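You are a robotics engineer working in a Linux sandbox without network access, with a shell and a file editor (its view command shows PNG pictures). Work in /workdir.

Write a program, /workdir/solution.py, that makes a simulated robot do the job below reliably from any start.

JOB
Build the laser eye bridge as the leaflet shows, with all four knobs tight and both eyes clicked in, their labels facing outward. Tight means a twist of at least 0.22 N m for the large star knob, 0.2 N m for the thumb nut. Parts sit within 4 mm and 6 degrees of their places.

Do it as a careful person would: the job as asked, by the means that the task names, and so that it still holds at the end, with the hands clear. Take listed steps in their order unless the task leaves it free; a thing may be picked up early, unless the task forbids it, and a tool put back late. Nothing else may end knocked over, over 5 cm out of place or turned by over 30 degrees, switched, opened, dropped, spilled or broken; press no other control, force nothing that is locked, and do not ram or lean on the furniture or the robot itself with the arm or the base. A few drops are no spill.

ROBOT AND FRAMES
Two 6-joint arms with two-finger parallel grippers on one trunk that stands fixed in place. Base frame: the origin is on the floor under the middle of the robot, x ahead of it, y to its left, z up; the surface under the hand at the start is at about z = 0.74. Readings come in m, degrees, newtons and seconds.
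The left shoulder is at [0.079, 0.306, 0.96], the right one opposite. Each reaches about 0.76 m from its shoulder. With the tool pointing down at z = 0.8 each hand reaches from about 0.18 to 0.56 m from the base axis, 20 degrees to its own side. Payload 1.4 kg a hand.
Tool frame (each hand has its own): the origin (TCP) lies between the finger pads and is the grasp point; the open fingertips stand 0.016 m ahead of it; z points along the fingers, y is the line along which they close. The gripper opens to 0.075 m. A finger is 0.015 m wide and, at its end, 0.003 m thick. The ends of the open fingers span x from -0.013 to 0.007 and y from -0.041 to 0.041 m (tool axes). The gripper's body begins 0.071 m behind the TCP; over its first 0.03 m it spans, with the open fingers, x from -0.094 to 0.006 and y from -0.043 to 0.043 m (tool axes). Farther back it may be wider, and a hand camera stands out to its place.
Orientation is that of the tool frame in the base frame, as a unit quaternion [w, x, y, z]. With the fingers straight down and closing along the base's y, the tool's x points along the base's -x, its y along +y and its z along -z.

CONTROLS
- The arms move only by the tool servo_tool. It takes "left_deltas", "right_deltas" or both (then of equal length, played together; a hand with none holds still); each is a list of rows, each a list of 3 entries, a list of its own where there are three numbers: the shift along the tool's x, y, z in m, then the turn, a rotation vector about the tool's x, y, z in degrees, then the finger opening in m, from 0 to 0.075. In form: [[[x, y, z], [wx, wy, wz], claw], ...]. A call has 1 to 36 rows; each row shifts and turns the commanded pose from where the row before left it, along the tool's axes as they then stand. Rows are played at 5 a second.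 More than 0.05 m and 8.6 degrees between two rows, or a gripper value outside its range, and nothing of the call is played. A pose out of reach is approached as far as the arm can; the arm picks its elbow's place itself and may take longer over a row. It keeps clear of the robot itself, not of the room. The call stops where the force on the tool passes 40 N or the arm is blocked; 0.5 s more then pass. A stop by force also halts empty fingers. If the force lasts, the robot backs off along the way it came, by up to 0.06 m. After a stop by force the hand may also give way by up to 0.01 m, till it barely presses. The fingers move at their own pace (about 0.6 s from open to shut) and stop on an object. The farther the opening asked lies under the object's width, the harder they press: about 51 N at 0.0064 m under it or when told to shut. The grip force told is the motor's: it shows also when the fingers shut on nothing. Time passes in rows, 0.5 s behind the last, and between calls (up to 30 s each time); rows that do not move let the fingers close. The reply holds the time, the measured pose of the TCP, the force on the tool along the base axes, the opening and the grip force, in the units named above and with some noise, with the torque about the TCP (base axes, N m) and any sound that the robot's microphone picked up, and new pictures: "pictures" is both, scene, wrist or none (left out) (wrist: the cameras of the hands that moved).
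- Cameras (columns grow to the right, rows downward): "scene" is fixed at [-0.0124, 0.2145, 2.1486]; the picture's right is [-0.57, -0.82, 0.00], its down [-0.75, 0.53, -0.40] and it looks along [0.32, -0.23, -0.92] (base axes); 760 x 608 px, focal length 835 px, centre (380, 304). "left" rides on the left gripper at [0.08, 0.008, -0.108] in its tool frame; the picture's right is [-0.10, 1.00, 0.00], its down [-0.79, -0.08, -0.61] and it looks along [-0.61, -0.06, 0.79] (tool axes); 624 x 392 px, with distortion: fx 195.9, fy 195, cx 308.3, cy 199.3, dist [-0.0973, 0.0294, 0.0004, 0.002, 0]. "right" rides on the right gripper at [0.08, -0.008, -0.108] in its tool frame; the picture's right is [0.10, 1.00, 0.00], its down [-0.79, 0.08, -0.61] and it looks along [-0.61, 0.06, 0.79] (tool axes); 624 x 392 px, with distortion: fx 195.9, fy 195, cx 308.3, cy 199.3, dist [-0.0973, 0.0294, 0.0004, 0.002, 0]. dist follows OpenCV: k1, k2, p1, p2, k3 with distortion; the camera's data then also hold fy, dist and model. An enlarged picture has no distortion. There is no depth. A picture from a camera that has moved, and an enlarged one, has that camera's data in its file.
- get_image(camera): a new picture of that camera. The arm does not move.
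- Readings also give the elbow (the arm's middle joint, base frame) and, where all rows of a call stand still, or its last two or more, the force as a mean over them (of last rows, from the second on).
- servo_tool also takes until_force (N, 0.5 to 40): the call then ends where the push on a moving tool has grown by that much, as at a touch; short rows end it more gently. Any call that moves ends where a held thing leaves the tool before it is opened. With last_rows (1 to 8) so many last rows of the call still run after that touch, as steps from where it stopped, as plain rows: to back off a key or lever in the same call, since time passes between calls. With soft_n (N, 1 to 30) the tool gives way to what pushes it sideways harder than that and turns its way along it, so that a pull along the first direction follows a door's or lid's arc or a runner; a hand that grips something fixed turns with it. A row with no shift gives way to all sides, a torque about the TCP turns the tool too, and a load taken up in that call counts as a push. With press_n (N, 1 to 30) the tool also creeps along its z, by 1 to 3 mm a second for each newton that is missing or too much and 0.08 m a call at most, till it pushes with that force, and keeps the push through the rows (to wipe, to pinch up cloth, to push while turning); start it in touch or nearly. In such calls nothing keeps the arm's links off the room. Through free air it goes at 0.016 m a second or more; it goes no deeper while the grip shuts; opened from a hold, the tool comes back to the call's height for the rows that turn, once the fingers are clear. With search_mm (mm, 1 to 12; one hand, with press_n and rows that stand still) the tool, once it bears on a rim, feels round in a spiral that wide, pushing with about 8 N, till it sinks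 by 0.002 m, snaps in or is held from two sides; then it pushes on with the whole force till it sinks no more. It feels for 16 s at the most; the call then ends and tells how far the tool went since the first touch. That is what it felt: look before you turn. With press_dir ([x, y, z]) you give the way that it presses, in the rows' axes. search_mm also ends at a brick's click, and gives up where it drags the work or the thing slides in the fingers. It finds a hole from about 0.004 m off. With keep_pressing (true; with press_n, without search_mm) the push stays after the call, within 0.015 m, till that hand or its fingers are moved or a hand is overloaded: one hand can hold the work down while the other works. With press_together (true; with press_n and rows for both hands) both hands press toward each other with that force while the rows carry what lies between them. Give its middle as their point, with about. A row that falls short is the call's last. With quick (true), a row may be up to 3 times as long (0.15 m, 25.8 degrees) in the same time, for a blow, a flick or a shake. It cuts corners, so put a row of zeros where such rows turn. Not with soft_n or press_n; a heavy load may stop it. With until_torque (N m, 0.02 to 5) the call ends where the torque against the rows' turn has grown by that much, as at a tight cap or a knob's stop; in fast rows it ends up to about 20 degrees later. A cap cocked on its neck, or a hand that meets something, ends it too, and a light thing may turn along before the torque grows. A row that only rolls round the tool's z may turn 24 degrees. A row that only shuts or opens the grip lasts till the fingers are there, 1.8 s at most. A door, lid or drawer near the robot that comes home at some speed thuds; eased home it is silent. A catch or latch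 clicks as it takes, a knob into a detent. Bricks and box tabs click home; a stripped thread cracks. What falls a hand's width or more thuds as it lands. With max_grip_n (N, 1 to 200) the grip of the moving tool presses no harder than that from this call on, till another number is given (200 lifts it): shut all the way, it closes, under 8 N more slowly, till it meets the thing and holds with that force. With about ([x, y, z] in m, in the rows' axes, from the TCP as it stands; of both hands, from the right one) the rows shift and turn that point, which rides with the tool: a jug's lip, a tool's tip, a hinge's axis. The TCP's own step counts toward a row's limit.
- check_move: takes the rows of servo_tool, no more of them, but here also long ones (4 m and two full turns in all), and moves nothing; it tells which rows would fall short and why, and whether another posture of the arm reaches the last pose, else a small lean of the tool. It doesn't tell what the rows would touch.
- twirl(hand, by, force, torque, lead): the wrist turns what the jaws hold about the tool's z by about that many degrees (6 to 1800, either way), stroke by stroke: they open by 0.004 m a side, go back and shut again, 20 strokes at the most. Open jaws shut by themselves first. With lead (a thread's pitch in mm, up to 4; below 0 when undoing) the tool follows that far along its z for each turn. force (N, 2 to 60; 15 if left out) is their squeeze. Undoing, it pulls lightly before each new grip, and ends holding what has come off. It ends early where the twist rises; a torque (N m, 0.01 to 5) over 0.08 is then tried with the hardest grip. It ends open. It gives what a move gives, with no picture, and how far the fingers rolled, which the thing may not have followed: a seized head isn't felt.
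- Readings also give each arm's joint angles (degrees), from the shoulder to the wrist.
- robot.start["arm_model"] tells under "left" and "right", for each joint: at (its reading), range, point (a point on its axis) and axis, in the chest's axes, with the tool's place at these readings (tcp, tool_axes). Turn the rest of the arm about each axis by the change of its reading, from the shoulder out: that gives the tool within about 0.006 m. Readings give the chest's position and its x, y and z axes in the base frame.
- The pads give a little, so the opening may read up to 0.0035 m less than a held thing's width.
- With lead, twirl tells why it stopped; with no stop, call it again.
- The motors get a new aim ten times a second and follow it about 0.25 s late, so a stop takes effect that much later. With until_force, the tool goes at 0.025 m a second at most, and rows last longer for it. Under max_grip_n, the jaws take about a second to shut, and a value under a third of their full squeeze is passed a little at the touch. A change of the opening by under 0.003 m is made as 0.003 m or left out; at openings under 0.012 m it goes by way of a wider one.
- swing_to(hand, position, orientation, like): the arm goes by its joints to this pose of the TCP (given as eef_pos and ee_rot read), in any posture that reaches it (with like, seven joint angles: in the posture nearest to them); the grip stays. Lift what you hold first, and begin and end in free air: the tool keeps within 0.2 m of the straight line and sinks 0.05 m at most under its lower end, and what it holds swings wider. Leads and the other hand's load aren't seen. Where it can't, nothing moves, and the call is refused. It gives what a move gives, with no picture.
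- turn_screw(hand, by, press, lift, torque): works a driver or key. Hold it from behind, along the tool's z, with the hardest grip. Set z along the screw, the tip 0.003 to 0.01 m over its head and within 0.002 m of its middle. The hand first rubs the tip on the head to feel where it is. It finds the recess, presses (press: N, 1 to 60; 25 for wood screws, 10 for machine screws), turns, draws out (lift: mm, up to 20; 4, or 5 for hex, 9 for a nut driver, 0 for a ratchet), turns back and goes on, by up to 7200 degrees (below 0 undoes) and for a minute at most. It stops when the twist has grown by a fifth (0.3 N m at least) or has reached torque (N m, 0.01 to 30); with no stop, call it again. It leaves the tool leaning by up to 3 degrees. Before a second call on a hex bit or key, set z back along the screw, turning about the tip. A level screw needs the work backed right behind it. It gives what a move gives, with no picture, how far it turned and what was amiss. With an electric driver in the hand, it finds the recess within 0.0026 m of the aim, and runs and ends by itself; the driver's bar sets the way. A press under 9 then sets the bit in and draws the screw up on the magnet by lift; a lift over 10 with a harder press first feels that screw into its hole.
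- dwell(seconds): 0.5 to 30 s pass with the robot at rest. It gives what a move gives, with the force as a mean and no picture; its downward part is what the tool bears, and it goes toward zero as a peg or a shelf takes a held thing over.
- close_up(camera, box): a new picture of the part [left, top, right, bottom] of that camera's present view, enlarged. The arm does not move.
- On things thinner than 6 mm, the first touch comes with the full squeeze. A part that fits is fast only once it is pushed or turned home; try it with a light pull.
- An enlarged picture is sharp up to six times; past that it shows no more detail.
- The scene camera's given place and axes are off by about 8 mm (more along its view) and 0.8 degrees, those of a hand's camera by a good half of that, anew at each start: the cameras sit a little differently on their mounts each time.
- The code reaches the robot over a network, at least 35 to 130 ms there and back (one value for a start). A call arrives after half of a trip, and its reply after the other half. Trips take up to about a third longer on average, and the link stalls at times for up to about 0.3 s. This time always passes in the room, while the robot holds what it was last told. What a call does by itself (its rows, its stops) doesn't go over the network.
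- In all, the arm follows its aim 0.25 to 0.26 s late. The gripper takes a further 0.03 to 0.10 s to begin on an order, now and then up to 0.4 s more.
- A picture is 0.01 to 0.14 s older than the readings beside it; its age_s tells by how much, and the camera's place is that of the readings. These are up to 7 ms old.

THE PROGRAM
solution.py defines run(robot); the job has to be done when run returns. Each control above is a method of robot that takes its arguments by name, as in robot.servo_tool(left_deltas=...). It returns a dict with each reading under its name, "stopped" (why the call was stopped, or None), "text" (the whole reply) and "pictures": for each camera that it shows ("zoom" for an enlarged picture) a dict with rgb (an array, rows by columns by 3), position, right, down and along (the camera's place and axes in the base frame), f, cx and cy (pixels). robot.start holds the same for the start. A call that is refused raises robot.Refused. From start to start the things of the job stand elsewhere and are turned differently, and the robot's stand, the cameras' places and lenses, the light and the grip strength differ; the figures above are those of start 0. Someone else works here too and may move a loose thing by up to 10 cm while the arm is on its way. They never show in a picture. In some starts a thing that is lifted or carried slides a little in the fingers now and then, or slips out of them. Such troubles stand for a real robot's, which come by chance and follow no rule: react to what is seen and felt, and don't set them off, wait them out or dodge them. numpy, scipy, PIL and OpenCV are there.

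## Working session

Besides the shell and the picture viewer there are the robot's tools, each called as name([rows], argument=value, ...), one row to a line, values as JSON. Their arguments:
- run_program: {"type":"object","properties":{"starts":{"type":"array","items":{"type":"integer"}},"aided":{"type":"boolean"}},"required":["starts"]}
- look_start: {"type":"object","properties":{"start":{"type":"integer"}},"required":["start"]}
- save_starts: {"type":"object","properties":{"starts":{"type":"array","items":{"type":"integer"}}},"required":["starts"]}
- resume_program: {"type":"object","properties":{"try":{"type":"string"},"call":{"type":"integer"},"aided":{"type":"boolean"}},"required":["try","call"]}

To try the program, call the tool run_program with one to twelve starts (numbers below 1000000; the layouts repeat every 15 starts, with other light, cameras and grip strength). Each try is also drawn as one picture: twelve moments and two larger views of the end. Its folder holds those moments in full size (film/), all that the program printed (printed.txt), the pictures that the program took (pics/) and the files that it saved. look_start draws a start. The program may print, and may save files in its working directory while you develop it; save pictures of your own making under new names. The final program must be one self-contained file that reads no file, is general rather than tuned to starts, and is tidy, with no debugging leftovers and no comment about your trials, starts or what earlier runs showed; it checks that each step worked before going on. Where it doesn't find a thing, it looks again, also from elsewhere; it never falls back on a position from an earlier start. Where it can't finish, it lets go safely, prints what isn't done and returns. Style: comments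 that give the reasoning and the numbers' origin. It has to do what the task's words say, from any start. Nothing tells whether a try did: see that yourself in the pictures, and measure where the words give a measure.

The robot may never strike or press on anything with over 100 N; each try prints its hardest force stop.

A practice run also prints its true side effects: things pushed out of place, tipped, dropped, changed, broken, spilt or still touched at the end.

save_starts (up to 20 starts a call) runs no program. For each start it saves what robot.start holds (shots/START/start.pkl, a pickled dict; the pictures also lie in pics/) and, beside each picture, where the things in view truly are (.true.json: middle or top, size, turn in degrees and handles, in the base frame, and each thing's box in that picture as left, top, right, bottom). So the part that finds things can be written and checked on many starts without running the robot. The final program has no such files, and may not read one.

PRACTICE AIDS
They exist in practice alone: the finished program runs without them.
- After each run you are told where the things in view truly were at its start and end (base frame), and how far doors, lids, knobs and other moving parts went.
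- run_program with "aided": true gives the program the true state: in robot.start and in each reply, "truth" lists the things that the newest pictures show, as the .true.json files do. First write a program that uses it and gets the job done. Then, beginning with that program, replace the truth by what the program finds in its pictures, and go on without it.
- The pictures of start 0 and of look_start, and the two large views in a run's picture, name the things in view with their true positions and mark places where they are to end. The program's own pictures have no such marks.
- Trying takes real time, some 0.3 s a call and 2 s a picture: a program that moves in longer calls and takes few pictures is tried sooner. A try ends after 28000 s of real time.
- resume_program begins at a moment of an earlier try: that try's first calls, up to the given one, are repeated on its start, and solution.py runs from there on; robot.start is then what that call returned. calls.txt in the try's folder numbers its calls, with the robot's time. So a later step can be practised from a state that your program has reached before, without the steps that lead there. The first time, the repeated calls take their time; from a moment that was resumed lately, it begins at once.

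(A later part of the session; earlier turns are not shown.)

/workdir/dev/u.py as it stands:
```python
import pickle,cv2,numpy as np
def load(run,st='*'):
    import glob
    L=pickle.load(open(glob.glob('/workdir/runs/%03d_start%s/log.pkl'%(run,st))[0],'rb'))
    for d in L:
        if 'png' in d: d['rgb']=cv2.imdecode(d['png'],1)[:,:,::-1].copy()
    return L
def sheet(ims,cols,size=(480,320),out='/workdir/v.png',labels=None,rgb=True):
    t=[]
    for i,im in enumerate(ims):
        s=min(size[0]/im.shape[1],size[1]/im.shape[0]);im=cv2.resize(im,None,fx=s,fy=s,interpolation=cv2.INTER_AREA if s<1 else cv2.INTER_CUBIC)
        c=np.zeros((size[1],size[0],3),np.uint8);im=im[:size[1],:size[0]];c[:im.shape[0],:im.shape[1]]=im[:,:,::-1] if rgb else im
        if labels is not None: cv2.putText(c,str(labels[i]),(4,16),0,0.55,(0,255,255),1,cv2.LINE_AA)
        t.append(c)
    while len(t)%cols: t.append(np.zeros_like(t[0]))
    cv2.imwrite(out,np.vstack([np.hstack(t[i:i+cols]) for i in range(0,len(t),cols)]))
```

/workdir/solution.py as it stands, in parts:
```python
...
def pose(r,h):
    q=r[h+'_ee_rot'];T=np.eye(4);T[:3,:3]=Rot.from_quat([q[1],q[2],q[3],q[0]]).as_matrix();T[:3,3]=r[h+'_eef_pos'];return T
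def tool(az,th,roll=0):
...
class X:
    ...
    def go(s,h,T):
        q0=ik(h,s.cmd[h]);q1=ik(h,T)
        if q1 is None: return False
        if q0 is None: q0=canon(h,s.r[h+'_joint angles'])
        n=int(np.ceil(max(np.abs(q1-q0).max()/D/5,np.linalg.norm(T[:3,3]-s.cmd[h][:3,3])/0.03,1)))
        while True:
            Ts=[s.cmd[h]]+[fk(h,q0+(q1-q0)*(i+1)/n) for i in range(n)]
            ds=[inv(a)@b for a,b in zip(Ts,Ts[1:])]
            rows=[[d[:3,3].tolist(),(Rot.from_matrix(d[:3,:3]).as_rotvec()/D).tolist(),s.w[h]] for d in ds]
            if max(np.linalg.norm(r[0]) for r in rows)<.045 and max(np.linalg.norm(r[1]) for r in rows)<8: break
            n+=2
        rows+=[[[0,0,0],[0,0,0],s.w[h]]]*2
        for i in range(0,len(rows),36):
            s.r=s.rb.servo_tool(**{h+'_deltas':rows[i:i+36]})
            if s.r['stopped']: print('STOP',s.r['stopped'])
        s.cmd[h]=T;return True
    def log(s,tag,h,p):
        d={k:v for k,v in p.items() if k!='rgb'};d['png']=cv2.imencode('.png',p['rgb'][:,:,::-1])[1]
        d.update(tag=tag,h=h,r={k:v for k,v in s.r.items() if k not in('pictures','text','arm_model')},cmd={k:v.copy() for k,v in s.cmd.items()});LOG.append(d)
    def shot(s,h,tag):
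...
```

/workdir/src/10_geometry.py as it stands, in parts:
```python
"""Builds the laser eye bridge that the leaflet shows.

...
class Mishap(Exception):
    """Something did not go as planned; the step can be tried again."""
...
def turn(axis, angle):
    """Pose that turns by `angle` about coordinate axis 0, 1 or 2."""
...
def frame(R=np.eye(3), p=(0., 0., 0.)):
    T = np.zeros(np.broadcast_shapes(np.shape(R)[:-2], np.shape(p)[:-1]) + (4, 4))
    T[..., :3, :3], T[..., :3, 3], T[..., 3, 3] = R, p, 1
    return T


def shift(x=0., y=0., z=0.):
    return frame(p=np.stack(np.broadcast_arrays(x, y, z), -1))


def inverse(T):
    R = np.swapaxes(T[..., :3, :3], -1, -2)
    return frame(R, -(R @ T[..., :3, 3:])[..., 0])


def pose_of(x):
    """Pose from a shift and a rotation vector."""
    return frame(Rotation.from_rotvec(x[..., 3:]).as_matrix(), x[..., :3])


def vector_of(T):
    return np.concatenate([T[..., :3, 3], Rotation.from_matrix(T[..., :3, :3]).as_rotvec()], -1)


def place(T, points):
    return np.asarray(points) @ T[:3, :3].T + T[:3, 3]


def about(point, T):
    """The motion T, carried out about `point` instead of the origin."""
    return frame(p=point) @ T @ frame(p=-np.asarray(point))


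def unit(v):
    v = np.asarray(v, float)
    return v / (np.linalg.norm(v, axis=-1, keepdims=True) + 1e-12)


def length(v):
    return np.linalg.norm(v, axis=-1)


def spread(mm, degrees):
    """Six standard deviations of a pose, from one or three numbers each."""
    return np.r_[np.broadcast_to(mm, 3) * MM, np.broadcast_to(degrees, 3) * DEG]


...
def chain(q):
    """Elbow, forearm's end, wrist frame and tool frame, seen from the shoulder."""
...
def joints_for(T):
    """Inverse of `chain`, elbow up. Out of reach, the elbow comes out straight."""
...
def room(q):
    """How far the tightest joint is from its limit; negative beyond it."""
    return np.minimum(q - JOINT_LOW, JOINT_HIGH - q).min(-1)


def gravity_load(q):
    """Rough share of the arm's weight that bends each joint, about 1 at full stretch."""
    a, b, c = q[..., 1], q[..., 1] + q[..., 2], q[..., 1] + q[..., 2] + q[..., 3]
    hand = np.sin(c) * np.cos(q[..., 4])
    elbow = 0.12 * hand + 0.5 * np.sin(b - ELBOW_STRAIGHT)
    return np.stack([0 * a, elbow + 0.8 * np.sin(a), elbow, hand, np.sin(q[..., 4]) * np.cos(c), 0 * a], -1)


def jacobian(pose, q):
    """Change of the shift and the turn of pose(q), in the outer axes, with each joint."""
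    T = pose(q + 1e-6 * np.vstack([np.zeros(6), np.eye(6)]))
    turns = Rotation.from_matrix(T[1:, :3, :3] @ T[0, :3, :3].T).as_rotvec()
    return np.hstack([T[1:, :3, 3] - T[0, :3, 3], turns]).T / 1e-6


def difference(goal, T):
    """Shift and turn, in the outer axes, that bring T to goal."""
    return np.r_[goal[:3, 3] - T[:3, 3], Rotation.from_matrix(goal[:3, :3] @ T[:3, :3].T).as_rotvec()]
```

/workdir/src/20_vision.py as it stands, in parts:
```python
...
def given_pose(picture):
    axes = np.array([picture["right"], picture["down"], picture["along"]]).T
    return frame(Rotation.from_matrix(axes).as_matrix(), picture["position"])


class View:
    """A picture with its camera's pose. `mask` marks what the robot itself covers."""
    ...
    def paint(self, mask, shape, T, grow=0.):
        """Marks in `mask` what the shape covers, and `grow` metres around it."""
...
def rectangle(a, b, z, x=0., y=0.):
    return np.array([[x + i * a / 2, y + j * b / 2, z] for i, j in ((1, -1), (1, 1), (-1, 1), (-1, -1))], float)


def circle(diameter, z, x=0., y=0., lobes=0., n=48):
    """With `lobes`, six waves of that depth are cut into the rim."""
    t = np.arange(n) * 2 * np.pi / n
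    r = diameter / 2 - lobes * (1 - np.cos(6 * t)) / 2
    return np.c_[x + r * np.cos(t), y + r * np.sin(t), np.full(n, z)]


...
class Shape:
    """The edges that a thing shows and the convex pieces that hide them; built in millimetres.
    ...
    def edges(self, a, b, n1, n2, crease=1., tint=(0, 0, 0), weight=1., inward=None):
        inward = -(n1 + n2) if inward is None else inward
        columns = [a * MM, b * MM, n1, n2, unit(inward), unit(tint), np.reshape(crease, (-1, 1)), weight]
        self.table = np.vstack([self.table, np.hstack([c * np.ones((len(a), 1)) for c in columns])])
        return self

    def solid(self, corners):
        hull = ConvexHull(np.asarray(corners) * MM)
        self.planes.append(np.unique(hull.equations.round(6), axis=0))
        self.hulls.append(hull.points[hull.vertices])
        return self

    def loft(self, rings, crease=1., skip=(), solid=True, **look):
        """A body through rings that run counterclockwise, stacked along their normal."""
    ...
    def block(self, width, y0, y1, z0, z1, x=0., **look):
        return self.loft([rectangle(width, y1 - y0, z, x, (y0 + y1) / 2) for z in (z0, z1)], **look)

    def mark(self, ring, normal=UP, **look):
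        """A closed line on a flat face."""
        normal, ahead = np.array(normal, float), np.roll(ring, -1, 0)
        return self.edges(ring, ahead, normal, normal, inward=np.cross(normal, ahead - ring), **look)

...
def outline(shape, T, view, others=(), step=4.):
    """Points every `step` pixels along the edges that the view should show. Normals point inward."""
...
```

```bash
cd /workdir/src; cat > 30_things.py <<'E'
# ----------------------------------------------------------------------------------------------
# The things, in millimetres, as measured on enlarged pictures. Each has its origin at the middle
# of its foot and stands as in the finished bridge: x along the bar, y away from the eyes, z up.
# ----------------------------------------------------------------------------------------------

SOCKET_X, STUD_X, FRAME_Y, POCKET_Y = 125., 45., -22.5, -22.5
PLATE_TOP, FRAME_TOP, SOCKET_TOP = 6., 10.9, 34.
POST_FOOT, POST_BODY, POST_TOP = 28., 110., 154.
SPACER_TOP, BAR_TOP, BAR_STUD_TOP = 18., 16., 28.
TAB_BOTTOM, TAB_TOP, POCKET_TOP, POCKET_FLOOR = 54.5, 58., 22.1, 3.

# The middle of a finger's rounded end, in the tool frame. A grasp puts this point on the part.
PINCH = np.array([-1.5, 0., 7.]) * MM


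def base_shape():
    shape = Shape().mark(rectangle(319.05, 93.65, PLATE_TOP - 0.6, 0, -7.53), tint=(1, -0.7, 1), weight=0.5)
    shape.mark(rectangle(119.8, 15.8, PLATE_TOP, 0, 18.1), tint=DARK)                   # the name plate
    for x in (-SOCKET_X, SOCKET_X):
        shape.block(32, -16, 16, PLATE_TOP, SOCKET_TOP, x).mark(rectangle(15.3, 15.3, SOCKET_TOP, x), weight=0.5)
    outer, inner = (np.array([rectangle(a, b, z, 0, FRAME_Y) for z in (PLATE_TOP, FRAME_TOP)])
                    for a, b in ((149.9, 33.8), (141.5, 25.4)))
    shape.loft(outer, crease=0, tint=DARK, solid=False)
    walls = unit(np.cross(UP, np.roll(inner[0], -1, 0) - inner[0]))
    shape.edges(inner[0], np.roll(inner[0], -1, 0), walls, -UP, 0, DARK)
    shape.edges(inner[1], np.roll(inner[1], -1, 0), walls, UP, 0, DARK)
    for i in range(4):
        shape.solid(np.vstack([outer[:, [i - 1, i]], inner[:, [i - 1, i]]]).reshape(-1, 3))
    return shape


def leaflet_shape():
    """An A3 board that leans back by 34 degrees."""
    back, high = 297 * np.sin(34 * DEG), 297 * np.cos(34 * DEG)
    face = np.array([[-210, 0, 0], [210, 0, 0], [210, back, high], [-210, back, high]])
    foot = rectangle(420, back, 0, 0, back / 2)
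    return Shape().mark(face, unit([0, -high, back]), tint=(1, 1, 1)).solid(np.vstack([face, foot]))


def post_shape():
    shape = Shape().loft([circle(19, POST_FOOT), circle(19, POST_BODY - 1), circle(17, POST_BODY)], crease=0.3)
    shape.loft([circle(7.3, POST_BODY), circle(7.3, POST_TOP - 1), circle(6, POST_TOP)], 0.3, [0], weight=0.7)
    return shape.block(12, -6, 6, 0, POST_FOOT, skip=[1])


def bar_shape():
    shape = Shape().block(289.9, -8.93, 8.93, 0, BAR_TOP)
    for side in (-1, 1):
        shape.mark(circle(9.9, BAR_TOP, side * SOCKET_X), tint=DARK)
        shape.loft([circle(7.9, z, side * STUD_X) for z in (BAR_TOP, BAR_STUD_TOP)], skip=[0], weight=0.6)
    return shape


def knob_shape(diameter, lobes, tint):
    """A head with six lobes and rounded edges on a bright collar."""
    steps = ((2.3, 14), (0.7, 14.35), (0, 15.15), (0, 24.35), (0.7, 25.15), (2.3, 25.5))
    shape = Shape().loft([circle(diameter - less, z, lobes=lobes, n=72) for less, z in steps], 0, tint=tint)
    return shape.loft([circle(18.9, 0), circle(18.9, 14)], 0, [1], weight=0.5)


def hanger_shape():
    shape = Shape().block(29.7, -13.35, 13.35, TAB_BOTTOM, TAB_TOP).mark(circle(9.9, TAB_TOP))
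    shape.block(29.7, 9.7, 13.35, 43.2, TAB_BOTTOM, skip=[1])
    shape.block(29.7, -13.35, -9.6, POCKET_TOP, TAB_BOTTOM, skip=[0, 1])
    return shape.block(47.2, -35.6, -9.4, 0, POCKET_TOP).mark(rectangle(43.2, 20.2, POCKET_TOP, 0, POCKET_Y))


def eye_shape():
    rings = [rectangle(39.9 - less, 16.9 - less, z) for less, z in ((2.8, 0), (0, 1.4), (0, 48.6), (2.8, 50))]
    return Shape().loft(rings, 0.3, tint=DARK)


def finger_shape(side):
    """Rows: z, back edge, inner and outer face (from the pad's plane), in the tool frame."""
    rows = ((-51.4, -92, .55, 24), (-37.4, -58, .55, 18.2), (-23.4, -39, .55, 12.3), (-11.4, -28, .55, 7.5),
            (0.6, -20.7, .55, 5.5), (11.6, -11.2, .55, 3.5), (14.6, -5.5, .1, 2))
    rings = [rectangle(5.4 - x, outer - inner, z, (5.4 + x) / 2, side * (inner + outer) / 2)
             for z, x, inner, outer in rows]
    shape = Shape().loft(rings, 0, [0], False, tint=DARK)
    for i in (0, 2, 4):
        shape.solid(np.vstack(rings[i:i + 3]))
    return shape.solid(np.vstack([rectangle(108, 27, z, -48, side * 13.5) for z in (-80, -51)]))


FINGERS = {side: finger_shape(side) for side in (-1, 1)}
PALM = Shape().solid(np.vstack([rectangle(100, 90, z, -42) for z in (-105, -60)]))


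def hand_shape(width):
    shape = Shape().add(PALM, np.eye(4))
    for side, finger in FINGERS.items():
        shape.add(finger, shift(y=side * width / 2))
    return shape


def hand_balls(side):
    """Balls that fill the hand: x, y, z and radius, and how far each moves with the opening.

    Those away from the fingertips are a few millimetres too large, as errors of tilt count more there.
    """
    balls = []
    for z, radius, xs in ((14, 1.5, (4.5, -0.5, -5.5)), (10, 2, (4, -3, -10)), (4, 2.6, (3.5, -6, -15.5)),
                          (-3, 3.2, (3, -9, -20)), (-11, 4.2, (2, -11, -24)), (-20, 6, (1, -15, -31)),
                          (-30, 8.5, (-1, -21, -41)), (-42, 11.5, (-3, -26, -47, -66)),
                          (-56, 14, (-5, -32, -59, -86)), (-71, 15, (-5, -33, -61, -89))):
        balls += [(x, sign * radius, z, radius, sign / 2) for x in xs for sign in (-1, 1)]
    balls += [(x, y, -80, 17, 0) for x in (-7, -34, -61, -88) for y in (-29, 0, 29)]          # palm
    balls += [(-44, 0, z, 35, 0) for z in (-105, -135, -165, -195)] + [(-86, 0, -97, 21, 0)]  # body
    balls += [(x, side * 5, -121, 9, 0) for x in (0, 17, 34, 51, 68)]                         # camera's stalk
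    balls += [(86 + x, side * 8 + y, -117 + z, 6, 0)                                          # its cube
              for x, z in ((13, 2), (-2, 13), (-13, -2), (2, -13)) for y in (-9, 9)] + [(86, side * 8, -117, 14, 0)]
    balls = np.array(balls, float)
    return balls[:, :3] * MM, balls[:, 3] * MM, balls[:, 4]


class Obstacles:
    """Boxes, each with a pose, half sizes, a radius for its upright edges and a skin all round."""

    def __init__(self, rows=()):
        self.rows = list(rows)
        self.back = inverse(np.array([row[0] for row in self.rows]).reshape(-1, 4, 4)).astype(np.float32)
        self.sizes = np.array([row[1:] for row in self.rows], np.float32).reshape(-1, 5)

    def distances(self, points, pick=slice(None)):
        back, sizes = self.back[pick], self.sizes[pick]
        flat = points.reshape(-1, 3).astype(np.float32)
        x, y, z = (np.abs(flat @ back[:, i, :3].T + back[:, i, 3]) - sizes[:, i] for i in range(3))
        side = np.hypot(np.maximum(x + sizes[:, 3], 0), np.maximum(y + sizes[:, 3], 0)) - sizes[:, 3]
        return (np.hypot(np.maximum(side, 0), np.maximum(z, 0)) - sizes[:, 4]).reshape(points.shape[:-1] + (-1,))

    def gap(self, centres, radii):
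        """Least free space round each set of balls, counted up to 3 cm."""
        middle = centres.reshape(-1, 3).mean(0)
        near = self.distances(middle) < (length(centres - middle) + radii).max() + 0.03
        if not near.any():
            return np.full(centres.shape[:-2], 0.03)
        return np.minimum((self.distances(centres, near).min(-1) - radii).min(-1), 0.03)


class Kind:
    """What is known about a sort of thing.

    boxes:  (x, y, z0, z1, size in x, size in y, round) that hold it, for keeping clear
    copies: the turns that leave it the same
    grips:  (pinch point, closing direction, width, cost); the hand may come from any side round
            that direction. Costs count against a plain, firm grasp.
    """

    def __init__(self, name, colour, shape, boxes, copies=(np.eye(4),), grips=()):
        self.name, self.colour, self.shape, self.copies = name, colour, shape, np.array(copies)
        self.boxes = [(shift(x * MM, y * MM, (z0 + z1) / 2 * MM), a / 2 * MM, b / 2 * MM, (z1 - z0) / 2 * MM,
                       is_round * a / 2 * MM) for x, y, z0, z1, a, b, is_round in boxes]
        self.corners = np.vstack(shape.hulls)
        volumes = [a * b * c for _, a, b, c, _ in self.boxes]
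        self.middle = np.average([box[0][:3, 3] for box in self.boxes], 0, volumes)
        self.radius = length(self.corners - self.middle).max()
        self.balls = self.fill()
        if grips:
            self.grasps, self.widths, self.costs = self.all_grasps(grips)
            self.rests = self.all_rests()

    def obstacles(self, T, skin=0.):
        return [(T @ pose, a, b, c, radius, skin) for pose, a, b, c, radius in self.boxes]

    def fill(self):
        """Points on the thing's hull pieces, 12 mm apart at most."""
        points = []
        for pose, a, b, c, radius in self.boxes:
            steps = [np.linspace(-h, h, 2 + int(h / 0.006)) for h in (a, b, c)]
            grid = np.array(list(itertools.product(*steps)))
            if radius:
                grid[:, :2] = unit(grid[:, :2]) * np.minimum(length(grid[:, :2]), radius)[:, None]
            points.append(place(pose, grid))
        return np.vstack(points)

    def all_grasps(self, grips):
        """Tool poses in the thing's frame, every 5 degrees round each grip, where the hand has room."""
        centres, radii, opens = hand_balls(0)
        body, found = Obstacles(self.obstacles(np.eye(4))), []
        for point, axis, width, cost in grips:
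            axis = unit(axis)
            x = unit(np.cross(axis, UP if abs(axis[2]) < 0.9 else [0, 1, 0]))
            start = frame(np.c_[x, axis, np.cross(x, axis)], np.array(point) * MM)
            poses = start @ turn(1, np.arange(0, 360, 5) * DEG) @ frame(p=-PINCH)
            balls = centres + np.outer(opens * (width + 3) * MM, [0, 1, 0])
            free = body.gap(balls @ np.swapaxes(poses[:, :3, :3], 1, 2) + poses[:, None, :3, 3], radii) > 0
            found += [(pose, width * MM, cost) for pose in poses[free]]
        return (np.array(column) for column in zip(*found))

    def all_rests(self):
        """Poses in which it can lie on a level top, with its middle over the origin."""
        hull, ups = ConvexHull(self.corners), []
        for corners, plane in zip(hull.points[hull.simplices], hull.equations):
            sides = np.cross(np.roll(corners, -1, 0) - corners, self.middle - corners) @ plane[:3]
            new = all((self.copies[:, :3, :3] @ up @ -plane[:3]).max() < 0.97 for up in ups)
            if new and (sides.min() > -1e-9 or sides.max() < 1e-9):
                ups.append(-plane[:3])
        return [self.resting(frame(Rotation.align_vectors([UP], [up])[0].as_matrix()), (0, 0), 0.)
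                for up in sorted(ups, key=lambda up: -up[2])]

    def resting(self, T, xy, level=TABLE):
        """Turned as T, with its middle over xy and its lowest point at `level`."""
        R = T[:3, :3]
        return frame(R, np.r_[np.asarray(xy)[:2] - (R @ self.middle)[:2], level - (self.corners @ R[2]).min()])


def turns(count):
    return turn(2, np.arange(count) * 2 * np.pi / count)


def level_axis(degrees):
    return np.array([np.cos(degrees * DEG), np.sin(degrees * DEG), 0.])


def both_ways(grips):
    return [(point, sign * np.array(axis), width, cost) for point, axis, width, cost in grips for sign in (1, -1)]


def knob_kind(name, colour, diameter, lobes, flats, tint):
    return Kind(name, colour, knob_shape(diameter, lobes, tint),
                [(0, 0, 0, 14, 19, 19, True), (0, 0, 14, 26.5, flats + 1, flats + 1, True)], turns(6),
                [((0, 0, 21), Y, flats, 0), ((0, 0, 15), Y, flats, 1)])


X, Y = level_axis(0), level_axis(90)
BASE = Kind("base", "bright", base_shape(),
            [(0, -7.5, 0, PLATE_TOP, 320, 94, False), (0, FRAME_Y, 0, FRAME_TOP, 150, 34, False)]
            + [(x, 0, 0, SOCKET_TOP, 32, 32, False) for x in (-SOCKET_X, SOCKET_X)]
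            + [(x, y, 0, 11, 10, 10, True) for x in (-149, 149) for y in (-44, 29)])
# As an obstacle the leaning board is a stair of boxes.
LEAFLET = Kind("leaflet", "bright", leaflet_shape(),
               [(0, 85 + z / 3, z, z + 15, 424, 170 - z / 1.5, False) for z in range(0, 120, 15)]
               + [(0, 125, 120, 250, 424, 90, False)])
RACK = Kind("rack", "bright", Shape().block(120.5, -30.2, 30.2, 0, 31.3), [(0, 0, 0, 32, 121, 61, False)], turns(2))
# A pinch point 13 mm over the table keeps the fingertips 2 mm off it at any tilt. The strip is
# taken higher, to clear its frame.
STRIP = Kind("reflector strip", "orange", Shape().block(140, -12.05, 12.05, 0, 15, crease=0.5, tint=(1, -0.3, -0.7)),
             [(0, 0, 0, 15, 140, 24, False)], turns(2),
             [((x, 0, z), Y, 24, abs(x) / 60 + extra) for x in (-55, -35, -18, 0, 18, 35, 55)
              for z, extra in ((16, 0), (13, 0.2), (2, 0.2))]
             + both_ways([((x, y, 7.5), UP, 15, 0.3) for x in (-50, 0, 50) for y in (-4, 4)]))
POST = Kind("post", "bright", post_shape(),
            [(0, 0, 0, POST_FOOT, 12, 12, False), (0, 0, POST_FOOT, POST_BODY, 19, 19, True),
             (0, 0, POST_BODY, POST_TOP, 8, 8, True)], turns(4),
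            [((0, 0, 88), level_axis(a), 19, 0) for a in range(0, 90, 10)])
SPACER = Kind("spacer", "blue",
              Shape().loft([circle(23, 0), circle(23, SPACER_TOP)], 0.5, tint=(-0.6, -0.4, 1))
              .mark(circle(9, SPACER_TOP), tint=DARK).mark(circle(9, 0)[::-1], -UP, tint=DARK),
              [(0, 0, 0, SPACER_TOP, 23, 23, True)],
              [*turns(36), *turns(36) @ about([0, 0, SPACER_TOP / 2 * MM], turn(0, np.pi))],
              [((0, 0, 13), Y, 23, 0)])
# The bar often lies across the arm's reach, where only its round studs can be gripped.
BAR = Kind("cross bar", "bright", bar_shape(),
           [(0, 0, 0, BAR_TOP, 290, 18, False)] + [(x, 0, BAR_TOP, BAR_STUD_TOP, 8, 8, True) for x in (-STUD_X, STUD_X)],
           turns(2),
           [((x, 0, 13), Y, 18, abs(x) / 25) for x in (-15, 0, 15)]
           + both_ways([((0, y, 8), UP, 16, 0.3) for y in (-4, 4)])
           + [((STUD_X, 0, BAR_TOP + 12), level_axis(a), 8, 1 + abs(np.sin(a * DEG))) for a in range(0, 360, 10)])
STAR_KNOB = knob_kind("star knob", "dark", 37.4, 2.7, 34, DARK)
THUMB_NUT = knob_kind("thumb nut", "red", 26.7, 2., 24.2, (1, -1, -0.5))
HANGER = Kind("hanger", "bright", hanger_shape(),
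              [(0, POCKET_Y, 0, POCKET_TOP, 47.2, 26.2, False), (0, -11.5, POCKET_TOP, TAB_TOP, 30, 4, False),
               (0, 0, TAB_BOTTOM, TAB_TOP, 30, 27, False), (0, 11.5, 43, TAB_TOP, 30, 4, False)],
              grips=both_ways([((0, -12, 59), X, 30, 0), ((0, -6, 53), X, 30, 0.2), ((0, 0, 54), Y, 27, 0.2)]
                              + [((0, y, z), X, 47.2, 0.4) for y, z in ((POCKET_Y, 14), (-17, 11), (-28, 11))]
                              + [((x, POCKET_Y, 12), Y, 26.2, 0.6) for x in (-22, 22)]))
EYE = Kind("laser eye", "dark", eye_shape(), [(0, 0, 0, 50, 40, 17, False)],
           grips=both_ways([((0, y, z), X, 40, 0) for y in (-4.5, 4.5) for z in (7, 25, 43)]
                           + [((x, y, 25), UP, 50, 0.2) for y in (-4.5, 4.5) for x in (-13, 0, 13)]
                           + [((x, 0, z), Y, 17, 0.1) for x, z in ((0, 8), (0, 42), (-12, 25), (12, 25))]))


E
cat > 40_arm.py <<'E'
# ----------------------------------------------------------------------------------------------
# An arm: its calibration, its camera, and motion that allows for soft, sticky joints
# ----------------------------------------------------------------------------------------------

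OPEN = 0.075
# From pushing on the table and from the lag of the readings behind the command.
STIFFNESS = np.array([80., 80., 80., 10., 10., 10.])                    # N m a radian
FRICTION = np.array([0.22, 0.7, 0.45, 0.35, 0.4, 0.3]) * DEG            # how far a command leads a moving joint
# The unknowns of a calibration: name, usual values, and how much they may differ from these.
ERRORS = (("zero", np.zeros(6), np.array([1, 1, 1, 3, 3, 2]) * DEG),
          ("root", np.zeros(6), spread([10, 10, 5], [0.7, 0.8, 0.001])),
          ("mount", np.zeros(6), spread(6, 0.4)),
          ("play", np.array([0.15, 0.04, 0.01, 0.01, 0.04, 0.04]) * DEG, np.array([3, 2, 1, 1, 2, 2]) * DEG / 100),
          ("droop", np.array([0, 0.15, 0, 0.2, 0.25, 0]) * DEG, np.array([0.001, 2, 2, 2, 1.5, 0.001]) * DEG / 10))


class Calibration:
    """Where an arm and its camera truly are, given its readings."""

    def __init__(self, shoulder, camera, x):
        self.x = x
        self.zero, root, mount, self.play, self.droop = (usual + part * size for (_, usual, size), part
                                                         in zip(ERRORS, x.reshape(-1, 6)))
        self.root = frame(p=shoulder) @ pose_of(root)
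        self.mount = camera @ pose_of(mount)

    def angles(self, links):
        return links + self.zero + self.droop * gravity_load(links + self.zero)

    def tool(self, links):
        return self.root @ chain(self.angles(links))[3]

    def links(self, T):
        angles = joints_for(inverse(self.root) @ T)
        return angles - self.zero - self.droop * gravity_load(angles)


class Arm:
    """`links` are the joint readings less the gears' play; all paths are given in these."""

    def __init__(self, robot, name):
        self.robot, self.name, self.side = robot, name, 1 if name == "left" else -1
        model = robot.start["arm_model"][name]
        self.shoulder = np.array([*model["point"][0][:2], robot.start["chest position"][2] + model["point"][1][2]])
        self.q = self.from_degrees(model["at"])
        self.camera = inverse(self.read_pose(self.q)) @ given_pose(robot.start["pictures"][name])
        self.calibrate(np.zeros(6 * len(ERRORS)))
        self.centres, self.radii, self.opens = hand_balls(self.side)
        self.slack = np.zeros(6)            # where each gear stands in its play, -1 to 1
        self.way = np.zeros(6)              # the way each joint was last driven
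        self.sent, self.aim = self.q.copy(), self.q.copy()       # the command, and the links it is to give
        self.band = FRICTION + self.true.play
        self.opening = self.width = robot.start[name + "_width"]
        self.reply, self.wide = robot.start, View(robot.start["pictures"][name], name, np.eye(4))
        self.held, self.in_hand = None, None

    def calibrate(self, x):
        self.true = Calibration(self.shoulder, self.camera, x)

    def from_degrees(self, readings):
        """The seven readings (one of them a dummy) as the angles of `chain`; the left arm is mirrored."""
        signs = np.array([-self.side, 1, 1, 1, -self.side, -self.side])
        return (np.array(readings, float)[[0, 1, 3, 4, 5, 6]] - [0, 0, 0, 0, 90, 0]) * signs * DEG

    def read_pose(self, q):
        return frame(p=self.shoulder) @ chain(q)[3]

    @property
    def links(self):
        return self.q - self.true.play * self.slack

    @property
    def tool(self):
        return self.true.tool(self.links)

    def balls(self, links, width, load=None):
        """Centres and radii of balls that fill hand and forearm, and the points of a load in the tool frame."""
        elbow, end, wrist, tool = chain(self.true.angles(links))
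        width = np.broadcast_to(width, links.shape[:-1])
        hand = self.centres + self.opens[:, None] * width[..., None, None] * Y
        if load is not None:
            hand = np.concatenate([hand, np.broadcast_to(load, hand.shape[:-2] + load.shape)], -2)
        hand = hand @ np.swapaxes(tool[..., :3, :3], -1, -2) + tool[..., None, :3, 3]
        motor = wrist[..., :3, 3] - 0.065 * wrist[..., :3, 0]
        arm = np.stack([motor] + [end + (elbow - end) * t for t in np.linspace(0, 1, 6)], -2)
        radii = np.r_[np.full(7, 0.042), self.radii, np.zeros(0 if load is None else len(load))]
        return place(self.true.root, np.concatenate([arm, hand], -2)), radii

    def all_balls(self):
        """The whole arm as it stands."""
        centres, radii = self.balls(self.links, self.width)
        upper = np.linspace(centres[6], self.shoulder - 0.06 * UP, 8)
        return np.vstack([centres, upper]), np.r_[radii, np.full(8, 0.06)]

    # -- readings ------------------------------------------------------------------------------

    def refine(self, q, pose, T, sigma):
        """Joint readings are rounded to 0.1 degrees; a pose read with them is finer."""
        J = jacobian(pose, q) / sigma[:, None]
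        return q + np.linalg.solve(J.T @ J + np.eye(6) / (0.04 * DEG) ** 2, J.T @ (difference(T, pose(q)) / sigma))

    def take(self, reply, passed=()):
        """Takes in the readings of a reply. `passed` are the readings expected on the way there."""
        self.reply, before = reply, self.q
        w, *xyz = reply[self.name + "_ee_rot"]
        T = frame(Rotation.from_quat([*xyz, w]).as_matrix(), reply[self.name + "_eef_pos"])
        self.q = self.refine(self.from_degrees(reply[self.name + "_joint angles"]), self.read_pose, T, spread(0.1, 0.05))
        self.width = reply[self.name + "_width"]
        moved = np.where(np.abs(self.q - before) > 0.04 * DEG, self.q - before, 0)
        self.slack = np.clip(self.slack + moved / np.maximum(self.true.play, 1e-4), -1, 1)
        for q in passed:
            self.slack = np.where(np.abs(self.q - q) > 0.6 * DEG, np.sign(self.q - q), self.slack)

    def view(self, picture):
        self.q = self.refine(self.q, lambda q: self.read_pose(q) @ self.camera, given_pose(picture), spread(0.1, 0.01))
        tool = self.tool
        view = View(picture, self.name, tool @ self.true.mount)
        view.paint(view.mask, hand_shape(self.width), tool, 0.5 * MM)
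        return view

    # -- motion --------------------------------------------------------------------------------

    def swing(self, q):
        """A move by the joints. Afterwards the commanded pose, which no reading tells, is known."""
        T = self.read_pose(q)
        x, y, z, w = Rotation.from_matrix(T[:3, :3]).as_quat()
        before = self.q
        self.take(self.robot.swing_to(hand=self.name, position=T[:3, 3].tolist(), orientation=[w, x, y, z]), [before])
        self.sent, self.aim = q.copy(), self.links
        self.way = np.clip((self.sent - self.q) / FRICTION, -1, 1)

    def rows_to(self, start, end, opening, quick):
        """Rows that lead the command from one set of joint angles to another."""
        limit = 3 if quick else 1
        for count in itertools.count(1):
            poses = chain(np.linspace(start, end, count + 1))[3]
            steps = vector_of(inverse(poses[:-1]) @ poses[1:])
            if length(steps[:, :3]).max() < 0.049 * limit and length(steps[:, 3:]).max() < 8.5 * DEG * limit:
                return [[step[:3].tolist(), (step[3:] / DEG).tolist(), float(opening)] for step in steps]

    def follow(self, path, opening=None, free=True, rest=1, **options):
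        """Drives the links along a path, a row for each entry, and tells why it was stopped, if it was.

        A joint that reverses has its command carried over the dead band at once. In free air the
        lag that is left at the end is taken as the new measure of friction and load.
        """
        path = np.reshape(path, (-1, 6))
        openings = np.broadcast_to(self.opening if opening is None else opening, len(path))
        rows, last = [], self.aim
        for links, self.opening in zip(path, openings):
            step = links - last
            way = np.where(np.abs(step) > 0.004 * DEG, np.sign(step), self.way)
            command = self.sent + step + self.band * (way - self.way)
            rows += self.rows_to(self.sent, command, self.opening, options.get("quick"))
            self.sent, self.way, last = command, way, links
        rows += [[[0, 0, 0], [0, 0, 0], float(self.opening)]] * rest
        passed = np.vstack([self.aim, path[:-1]]) + self.true.play * self.slack
        for first in range(0, len(rows), 36):
            reply = self.robot.servo_tool(**{self.name + "_deltas": rows[first:first + 36]}, **options)
            if reply["stopped"]:
                break
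        self.take(reply, () if reply["stopped"] else passed)
        self.aim = self.links if free or reply["stopped"] else last
        if reply["stopped"]:                # the robot has put its command where the tool stands
            self.sent, self.way = self.q.copy(), np.zeros(6)
        return reply["stopped"]

    def paced(self, corners, pace=1.):
        """A path through joint-space corners, 35 mm or 7 degrees a row, that eases in and out."""
        fine = np.vstack([np.linspace(a, b, 8, endpoint=False) for a, b in zip(corners, corners[1:])] + [corners[-1]])
        poses = chain(fine)[3]
        steps = vector_of(inverse(poses[:-1]) @ poses[1:])
        effort = np.max([length(steps[:, :3]) / 0.035, length(steps[:, 3:]) / (7 * DEG),
                         np.abs(np.diff(fine, axis=0)).max(1) / (7 * DEG)], 0) / pace
        clock = np.r_[0, np.cumsum(effort + 1e-9)]
        count = int(np.ceil(clock[-1] + 1.5))
        speeds = np.minimum(np.minimum(0.5 * np.arange(1, count + 1), 0.12 * 3. ** np.minimum(np.arange(count), 3)[::-1]), 1)
        marks = np.cumsum(speeds) / speeds.sum() * clock[-1]
        return np.stack([np.interp(marks, clock, joint) for joint in fine.T], 1)

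    def straight(self, T, pace=0.3):
        """The path on which the tool goes straight to T."""
        start = self.true.tool(self.aim)
        way = difference(T, start)
        share = np.linspace(0, 1, 2 + int(length(way[:3]) / 0.006 + length(way[3:]) / (3 * DEG)))[:, None]
        poses = frame(p=share * way[:3]) @ about(start[:3, 3], pose_of(share * np.r_[0, 0, 0, way[3:]])) @ start
        links = self.true.links(poses[1:])
        if room(links).min() < -3.5 * DEG:
            raise Mishap("a pose is out of reach")
        return self.paced(np.vstack([self.aim, links]), pace)

    def line(self, T, pace=0.3, **options):
        stopped = self.follow(self.straight(T, pace), **options)
        if stopped:
            raise Mishap("the %s hand was stopped: %s" % (self.name, stopped))

    def settle(self, goal, tolerance, point=np.eye(4), rounds=6):
        """Nudges `point`, a frame on the tool, till it is within `tolerance` of goal.

        The light wrist joints start and stop most finely, so the others join in only if they must.
        """
        for _ in range(rounds):
            error = difference(goal, self.tool @ point) / tolerance
            if np.abs(error).max() < 1:
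                return True
            J = jacobian(lambda links: self.true.tool(links) @ point, self.links) / tolerance[:, None]
            for joints in ([3], [4], [3, 4], [3, 4, 5], [1, 3, 4, 5], [1, 2, 3, 4, 5], [0, 1, 2, 3, 4, 5]):
                step, part = np.zeros(6), J[:, joints]
                step[joints] = np.linalg.solve(part.T @ part + np.eye(len(joints)) / (3 * DEG) ** 2, part.T @ error)
                if np.abs(error - J @ step).max() < 0.65:
                    break
            step[np.abs(J * step).max(0) < 0.15] = 0
            self.aim = self.links
            if self.follow(self.aim + step * np.array([[0.5], [0.85], [1]])):
                raise Mishap("the %s hand was stopped" % self.name)
        return np.abs(difference(goal, self.tool @ point) / tolerance).max() < 1

    def grip(self, opening, **options):
        self.opening = opening
        self.take(self.robot.servo_tool(**{self.name + "_deltas": [[[0, 0, 0], [0, 0, 0], float(opening)]] * 2}, **options))


E
cd /workdir; cat > dev/mk.sh <<'E'
#!/bin/bash
# usage: mk.sh [extra dev files]; builds /workdir/solution.py from src + extras
cd /workdir; cat src/*.py "$@" > solution.py
E
cat > dev/S.py <<'E'
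import glob,sys,pickle,time,json
for f in sorted(glob.glob('/workdir/src/*.py')): exec(compile(open(f).read(),f,'exec'))
sys.path.insert(0,'/workdir/dev')
from u import sheet
np.set_printoptions(suppress=True,precision=2,linewidth=200)
def draw(v,items,scale=1,others=(),col=(255,255,0),im=None):
    if im is None: im=cv2.resize(v.image.astype(np.uint8),None,fx=scale,fy=scale,interpolation=cv2.INTER_CUBIC)
    for sh,T in items:
        for p in outline(sh,T,v,others,3.5).pixels: cv2.circle(im,tuple(np.round(((p+.5)*scale-.5)*16).astype(int).tolist()),8,col,-1,cv2.LINE_AA,4)
    return im
def shot(st): return pickle.load(open('/workdir/shots/%d/start.pkl'%st,'rb'))
def truth(st):
    S={}
    for f in glob.glob('/workdir/shots/%d/pics/*.true.json'%st):
        J=json.load(open(f));J=J if isinstance(J,list) else J.get('things',J)
        for t in J: S[(t['name'],tuple(t['centre']))]=t
    return list(S.values())
class Fake:
    def __init__(s,st): s.start=shot(st)
E
cd dev; time python3 - <<'E'
from S import *
for k in(STRIP,POST,SPACER,BAR,STAR_KNOB,THUMB_NUT,HANGER,EYE): print(k.name,len(k.grasps),len(k.balls),k.middle*1e3,[r[2,:3].round(2).tolist() for r in k.rests])
r=Fake(3)
for n in('left','right'):
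    a=Arm(r,n);print(a.shoulder,a.read_pose(a.q)[:3,3]*1e3,r.start[n+'_eef_pos'],vector_of(a.camera)*[1e3,1e3,1e3,57,57,57],a.true.links(a.tool)-a.links)
    print(a.paced([a.q,a.q+.3])[:,0]-a.q[0])
v=a.view(r.start['pictures']['right']);im=v.image.astype(np.uint8);im[...,0]|=v.mask//2
sheet([im],1,(936,588))
E
```

```text
reflector strip 1976 156 [0.  0.  7.5] [[0.0, 0.0, 1.0], [-1.0, 0.0, 0.0], [0.0, 1.0, 0.0], [0.0, 0.0, -1.0]]
post 561 128 [ 0.    0.   67.78] [[0.0, 0.0, 1.0], [-0.26, -0.97, 0.0], [-0.71, -0.71, 0.0], [-0.97, -0.26, 0.0], [0.0, 0.0, -1.0]]
spacer 72 27 [0. 0. 9.] [[0.0, 0.0, 1.0], [0.71, 0.71, 0.0]]
cross bar 1269 258 [0.   0.   8.25] [[0.0, 0.0, 1.0], [-1.0, 0.0, 0.0], [-0.0, -1.0, 0.0], [0.0, 0.0, -1.0]]
star knob 144 75 [ 0.    0.   16.96] [[0.0, 0.0, 1.0], [-0.79, 0.46, 0.41], [-0.87, 0.5, 0.0], [0.0, 0.0, -1.0]]
thumb nut 144 75 [ 0.   0.  15.1] [[0.0, 0.0, 1.0], [-0.86, -0.5, 0.14], [0.0, 0.0, -1.0]]
hanger 931 148 [  0.   -17.75  19.98] [[0.0, 0.0, 1.0], [-0.0, -0.88, 0.47], [-0.93, -0.36, -0.0], [0.0, 1.0, 0.0], [1.0, 0.0, 0.0], [-1.0, 0.0, 0.0], [0.93, -0.36, 0.0], [0.0, 0.85, -0.53]]
laser eye 2304 90 [ 0.  0. 25.] [[0.0, 0.0, 1.0], [0.0, 1.0, 0.0], [-1.0, 0.0, 0.0], [-0.0, -1.0, 0.0], [1.0, 0.0, 0.0], [0.0, 0.0, -1.0]]
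[0.06 0.3  0.96] [338.32 204.32 968.38] [0.3385, 0.2042, 0.9684] [  80.67    7.67 -108.47  -28.37  -31.13   91.27] [-0. -0.  0.  0.  0. -0.]
[0.02 0.06 0.09 0.13 0.17 0.21 0.25 0.28 0.3  0.3 ]
[ 0.06 -0.3   0.96] [ 271.34 -450.09 1017.39] [0.2713, -0.45, 1.0174] [  79.37   -7.33 -108.75  -30.49  -27.5    80.67] [-0. -0. -0.  0. -0. -0.]
[0.02 0.06 0.09 0.13 0.17 0.21 0.25 0.28 0.3  0.3 ]
real	0m1.238s
user	0m0.918s
sys	0m0.176s
```

View /workdir/v.png

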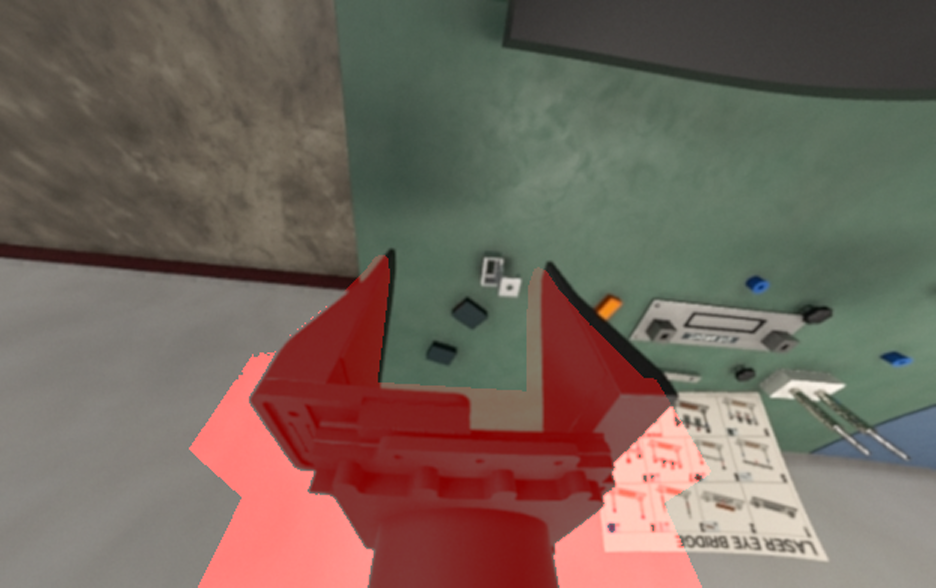

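```bash
cd /workdir; ls; ls src dev; wc src/*.py
```

```text
dev
leaf.png
pics
runs
shots
solution.py
src
start0
v.png
v0.png
v1.png
v2.png
dev:
L.py
S.py
cal_0.pkl
cal_10.pkl
cal_8.pkl
exp0.py
exp1.py
exp2.py
kin.py
m1.pkl
m1.py
m10.py
m11.py
m12.py
m13.py
m14.py
m2.pkl
m2.py
m3.py
m4.py
m5.py
m6.py
m7.py
m8.pkl
m8.py
m9.pkl
m9.py
mk.sh
u.py
vis.py
xlib.py

src:
10_geometry.py
20_vision.py
30_things.py
40_arm.py
  174  1007  6830 src/10_geometry.py
  305  2143 15577 src/20_vision.py
  272  2112 15125 src/30_things.py
  222  1466 12257 src/40_arm.py
  973  6728 49789 total
```

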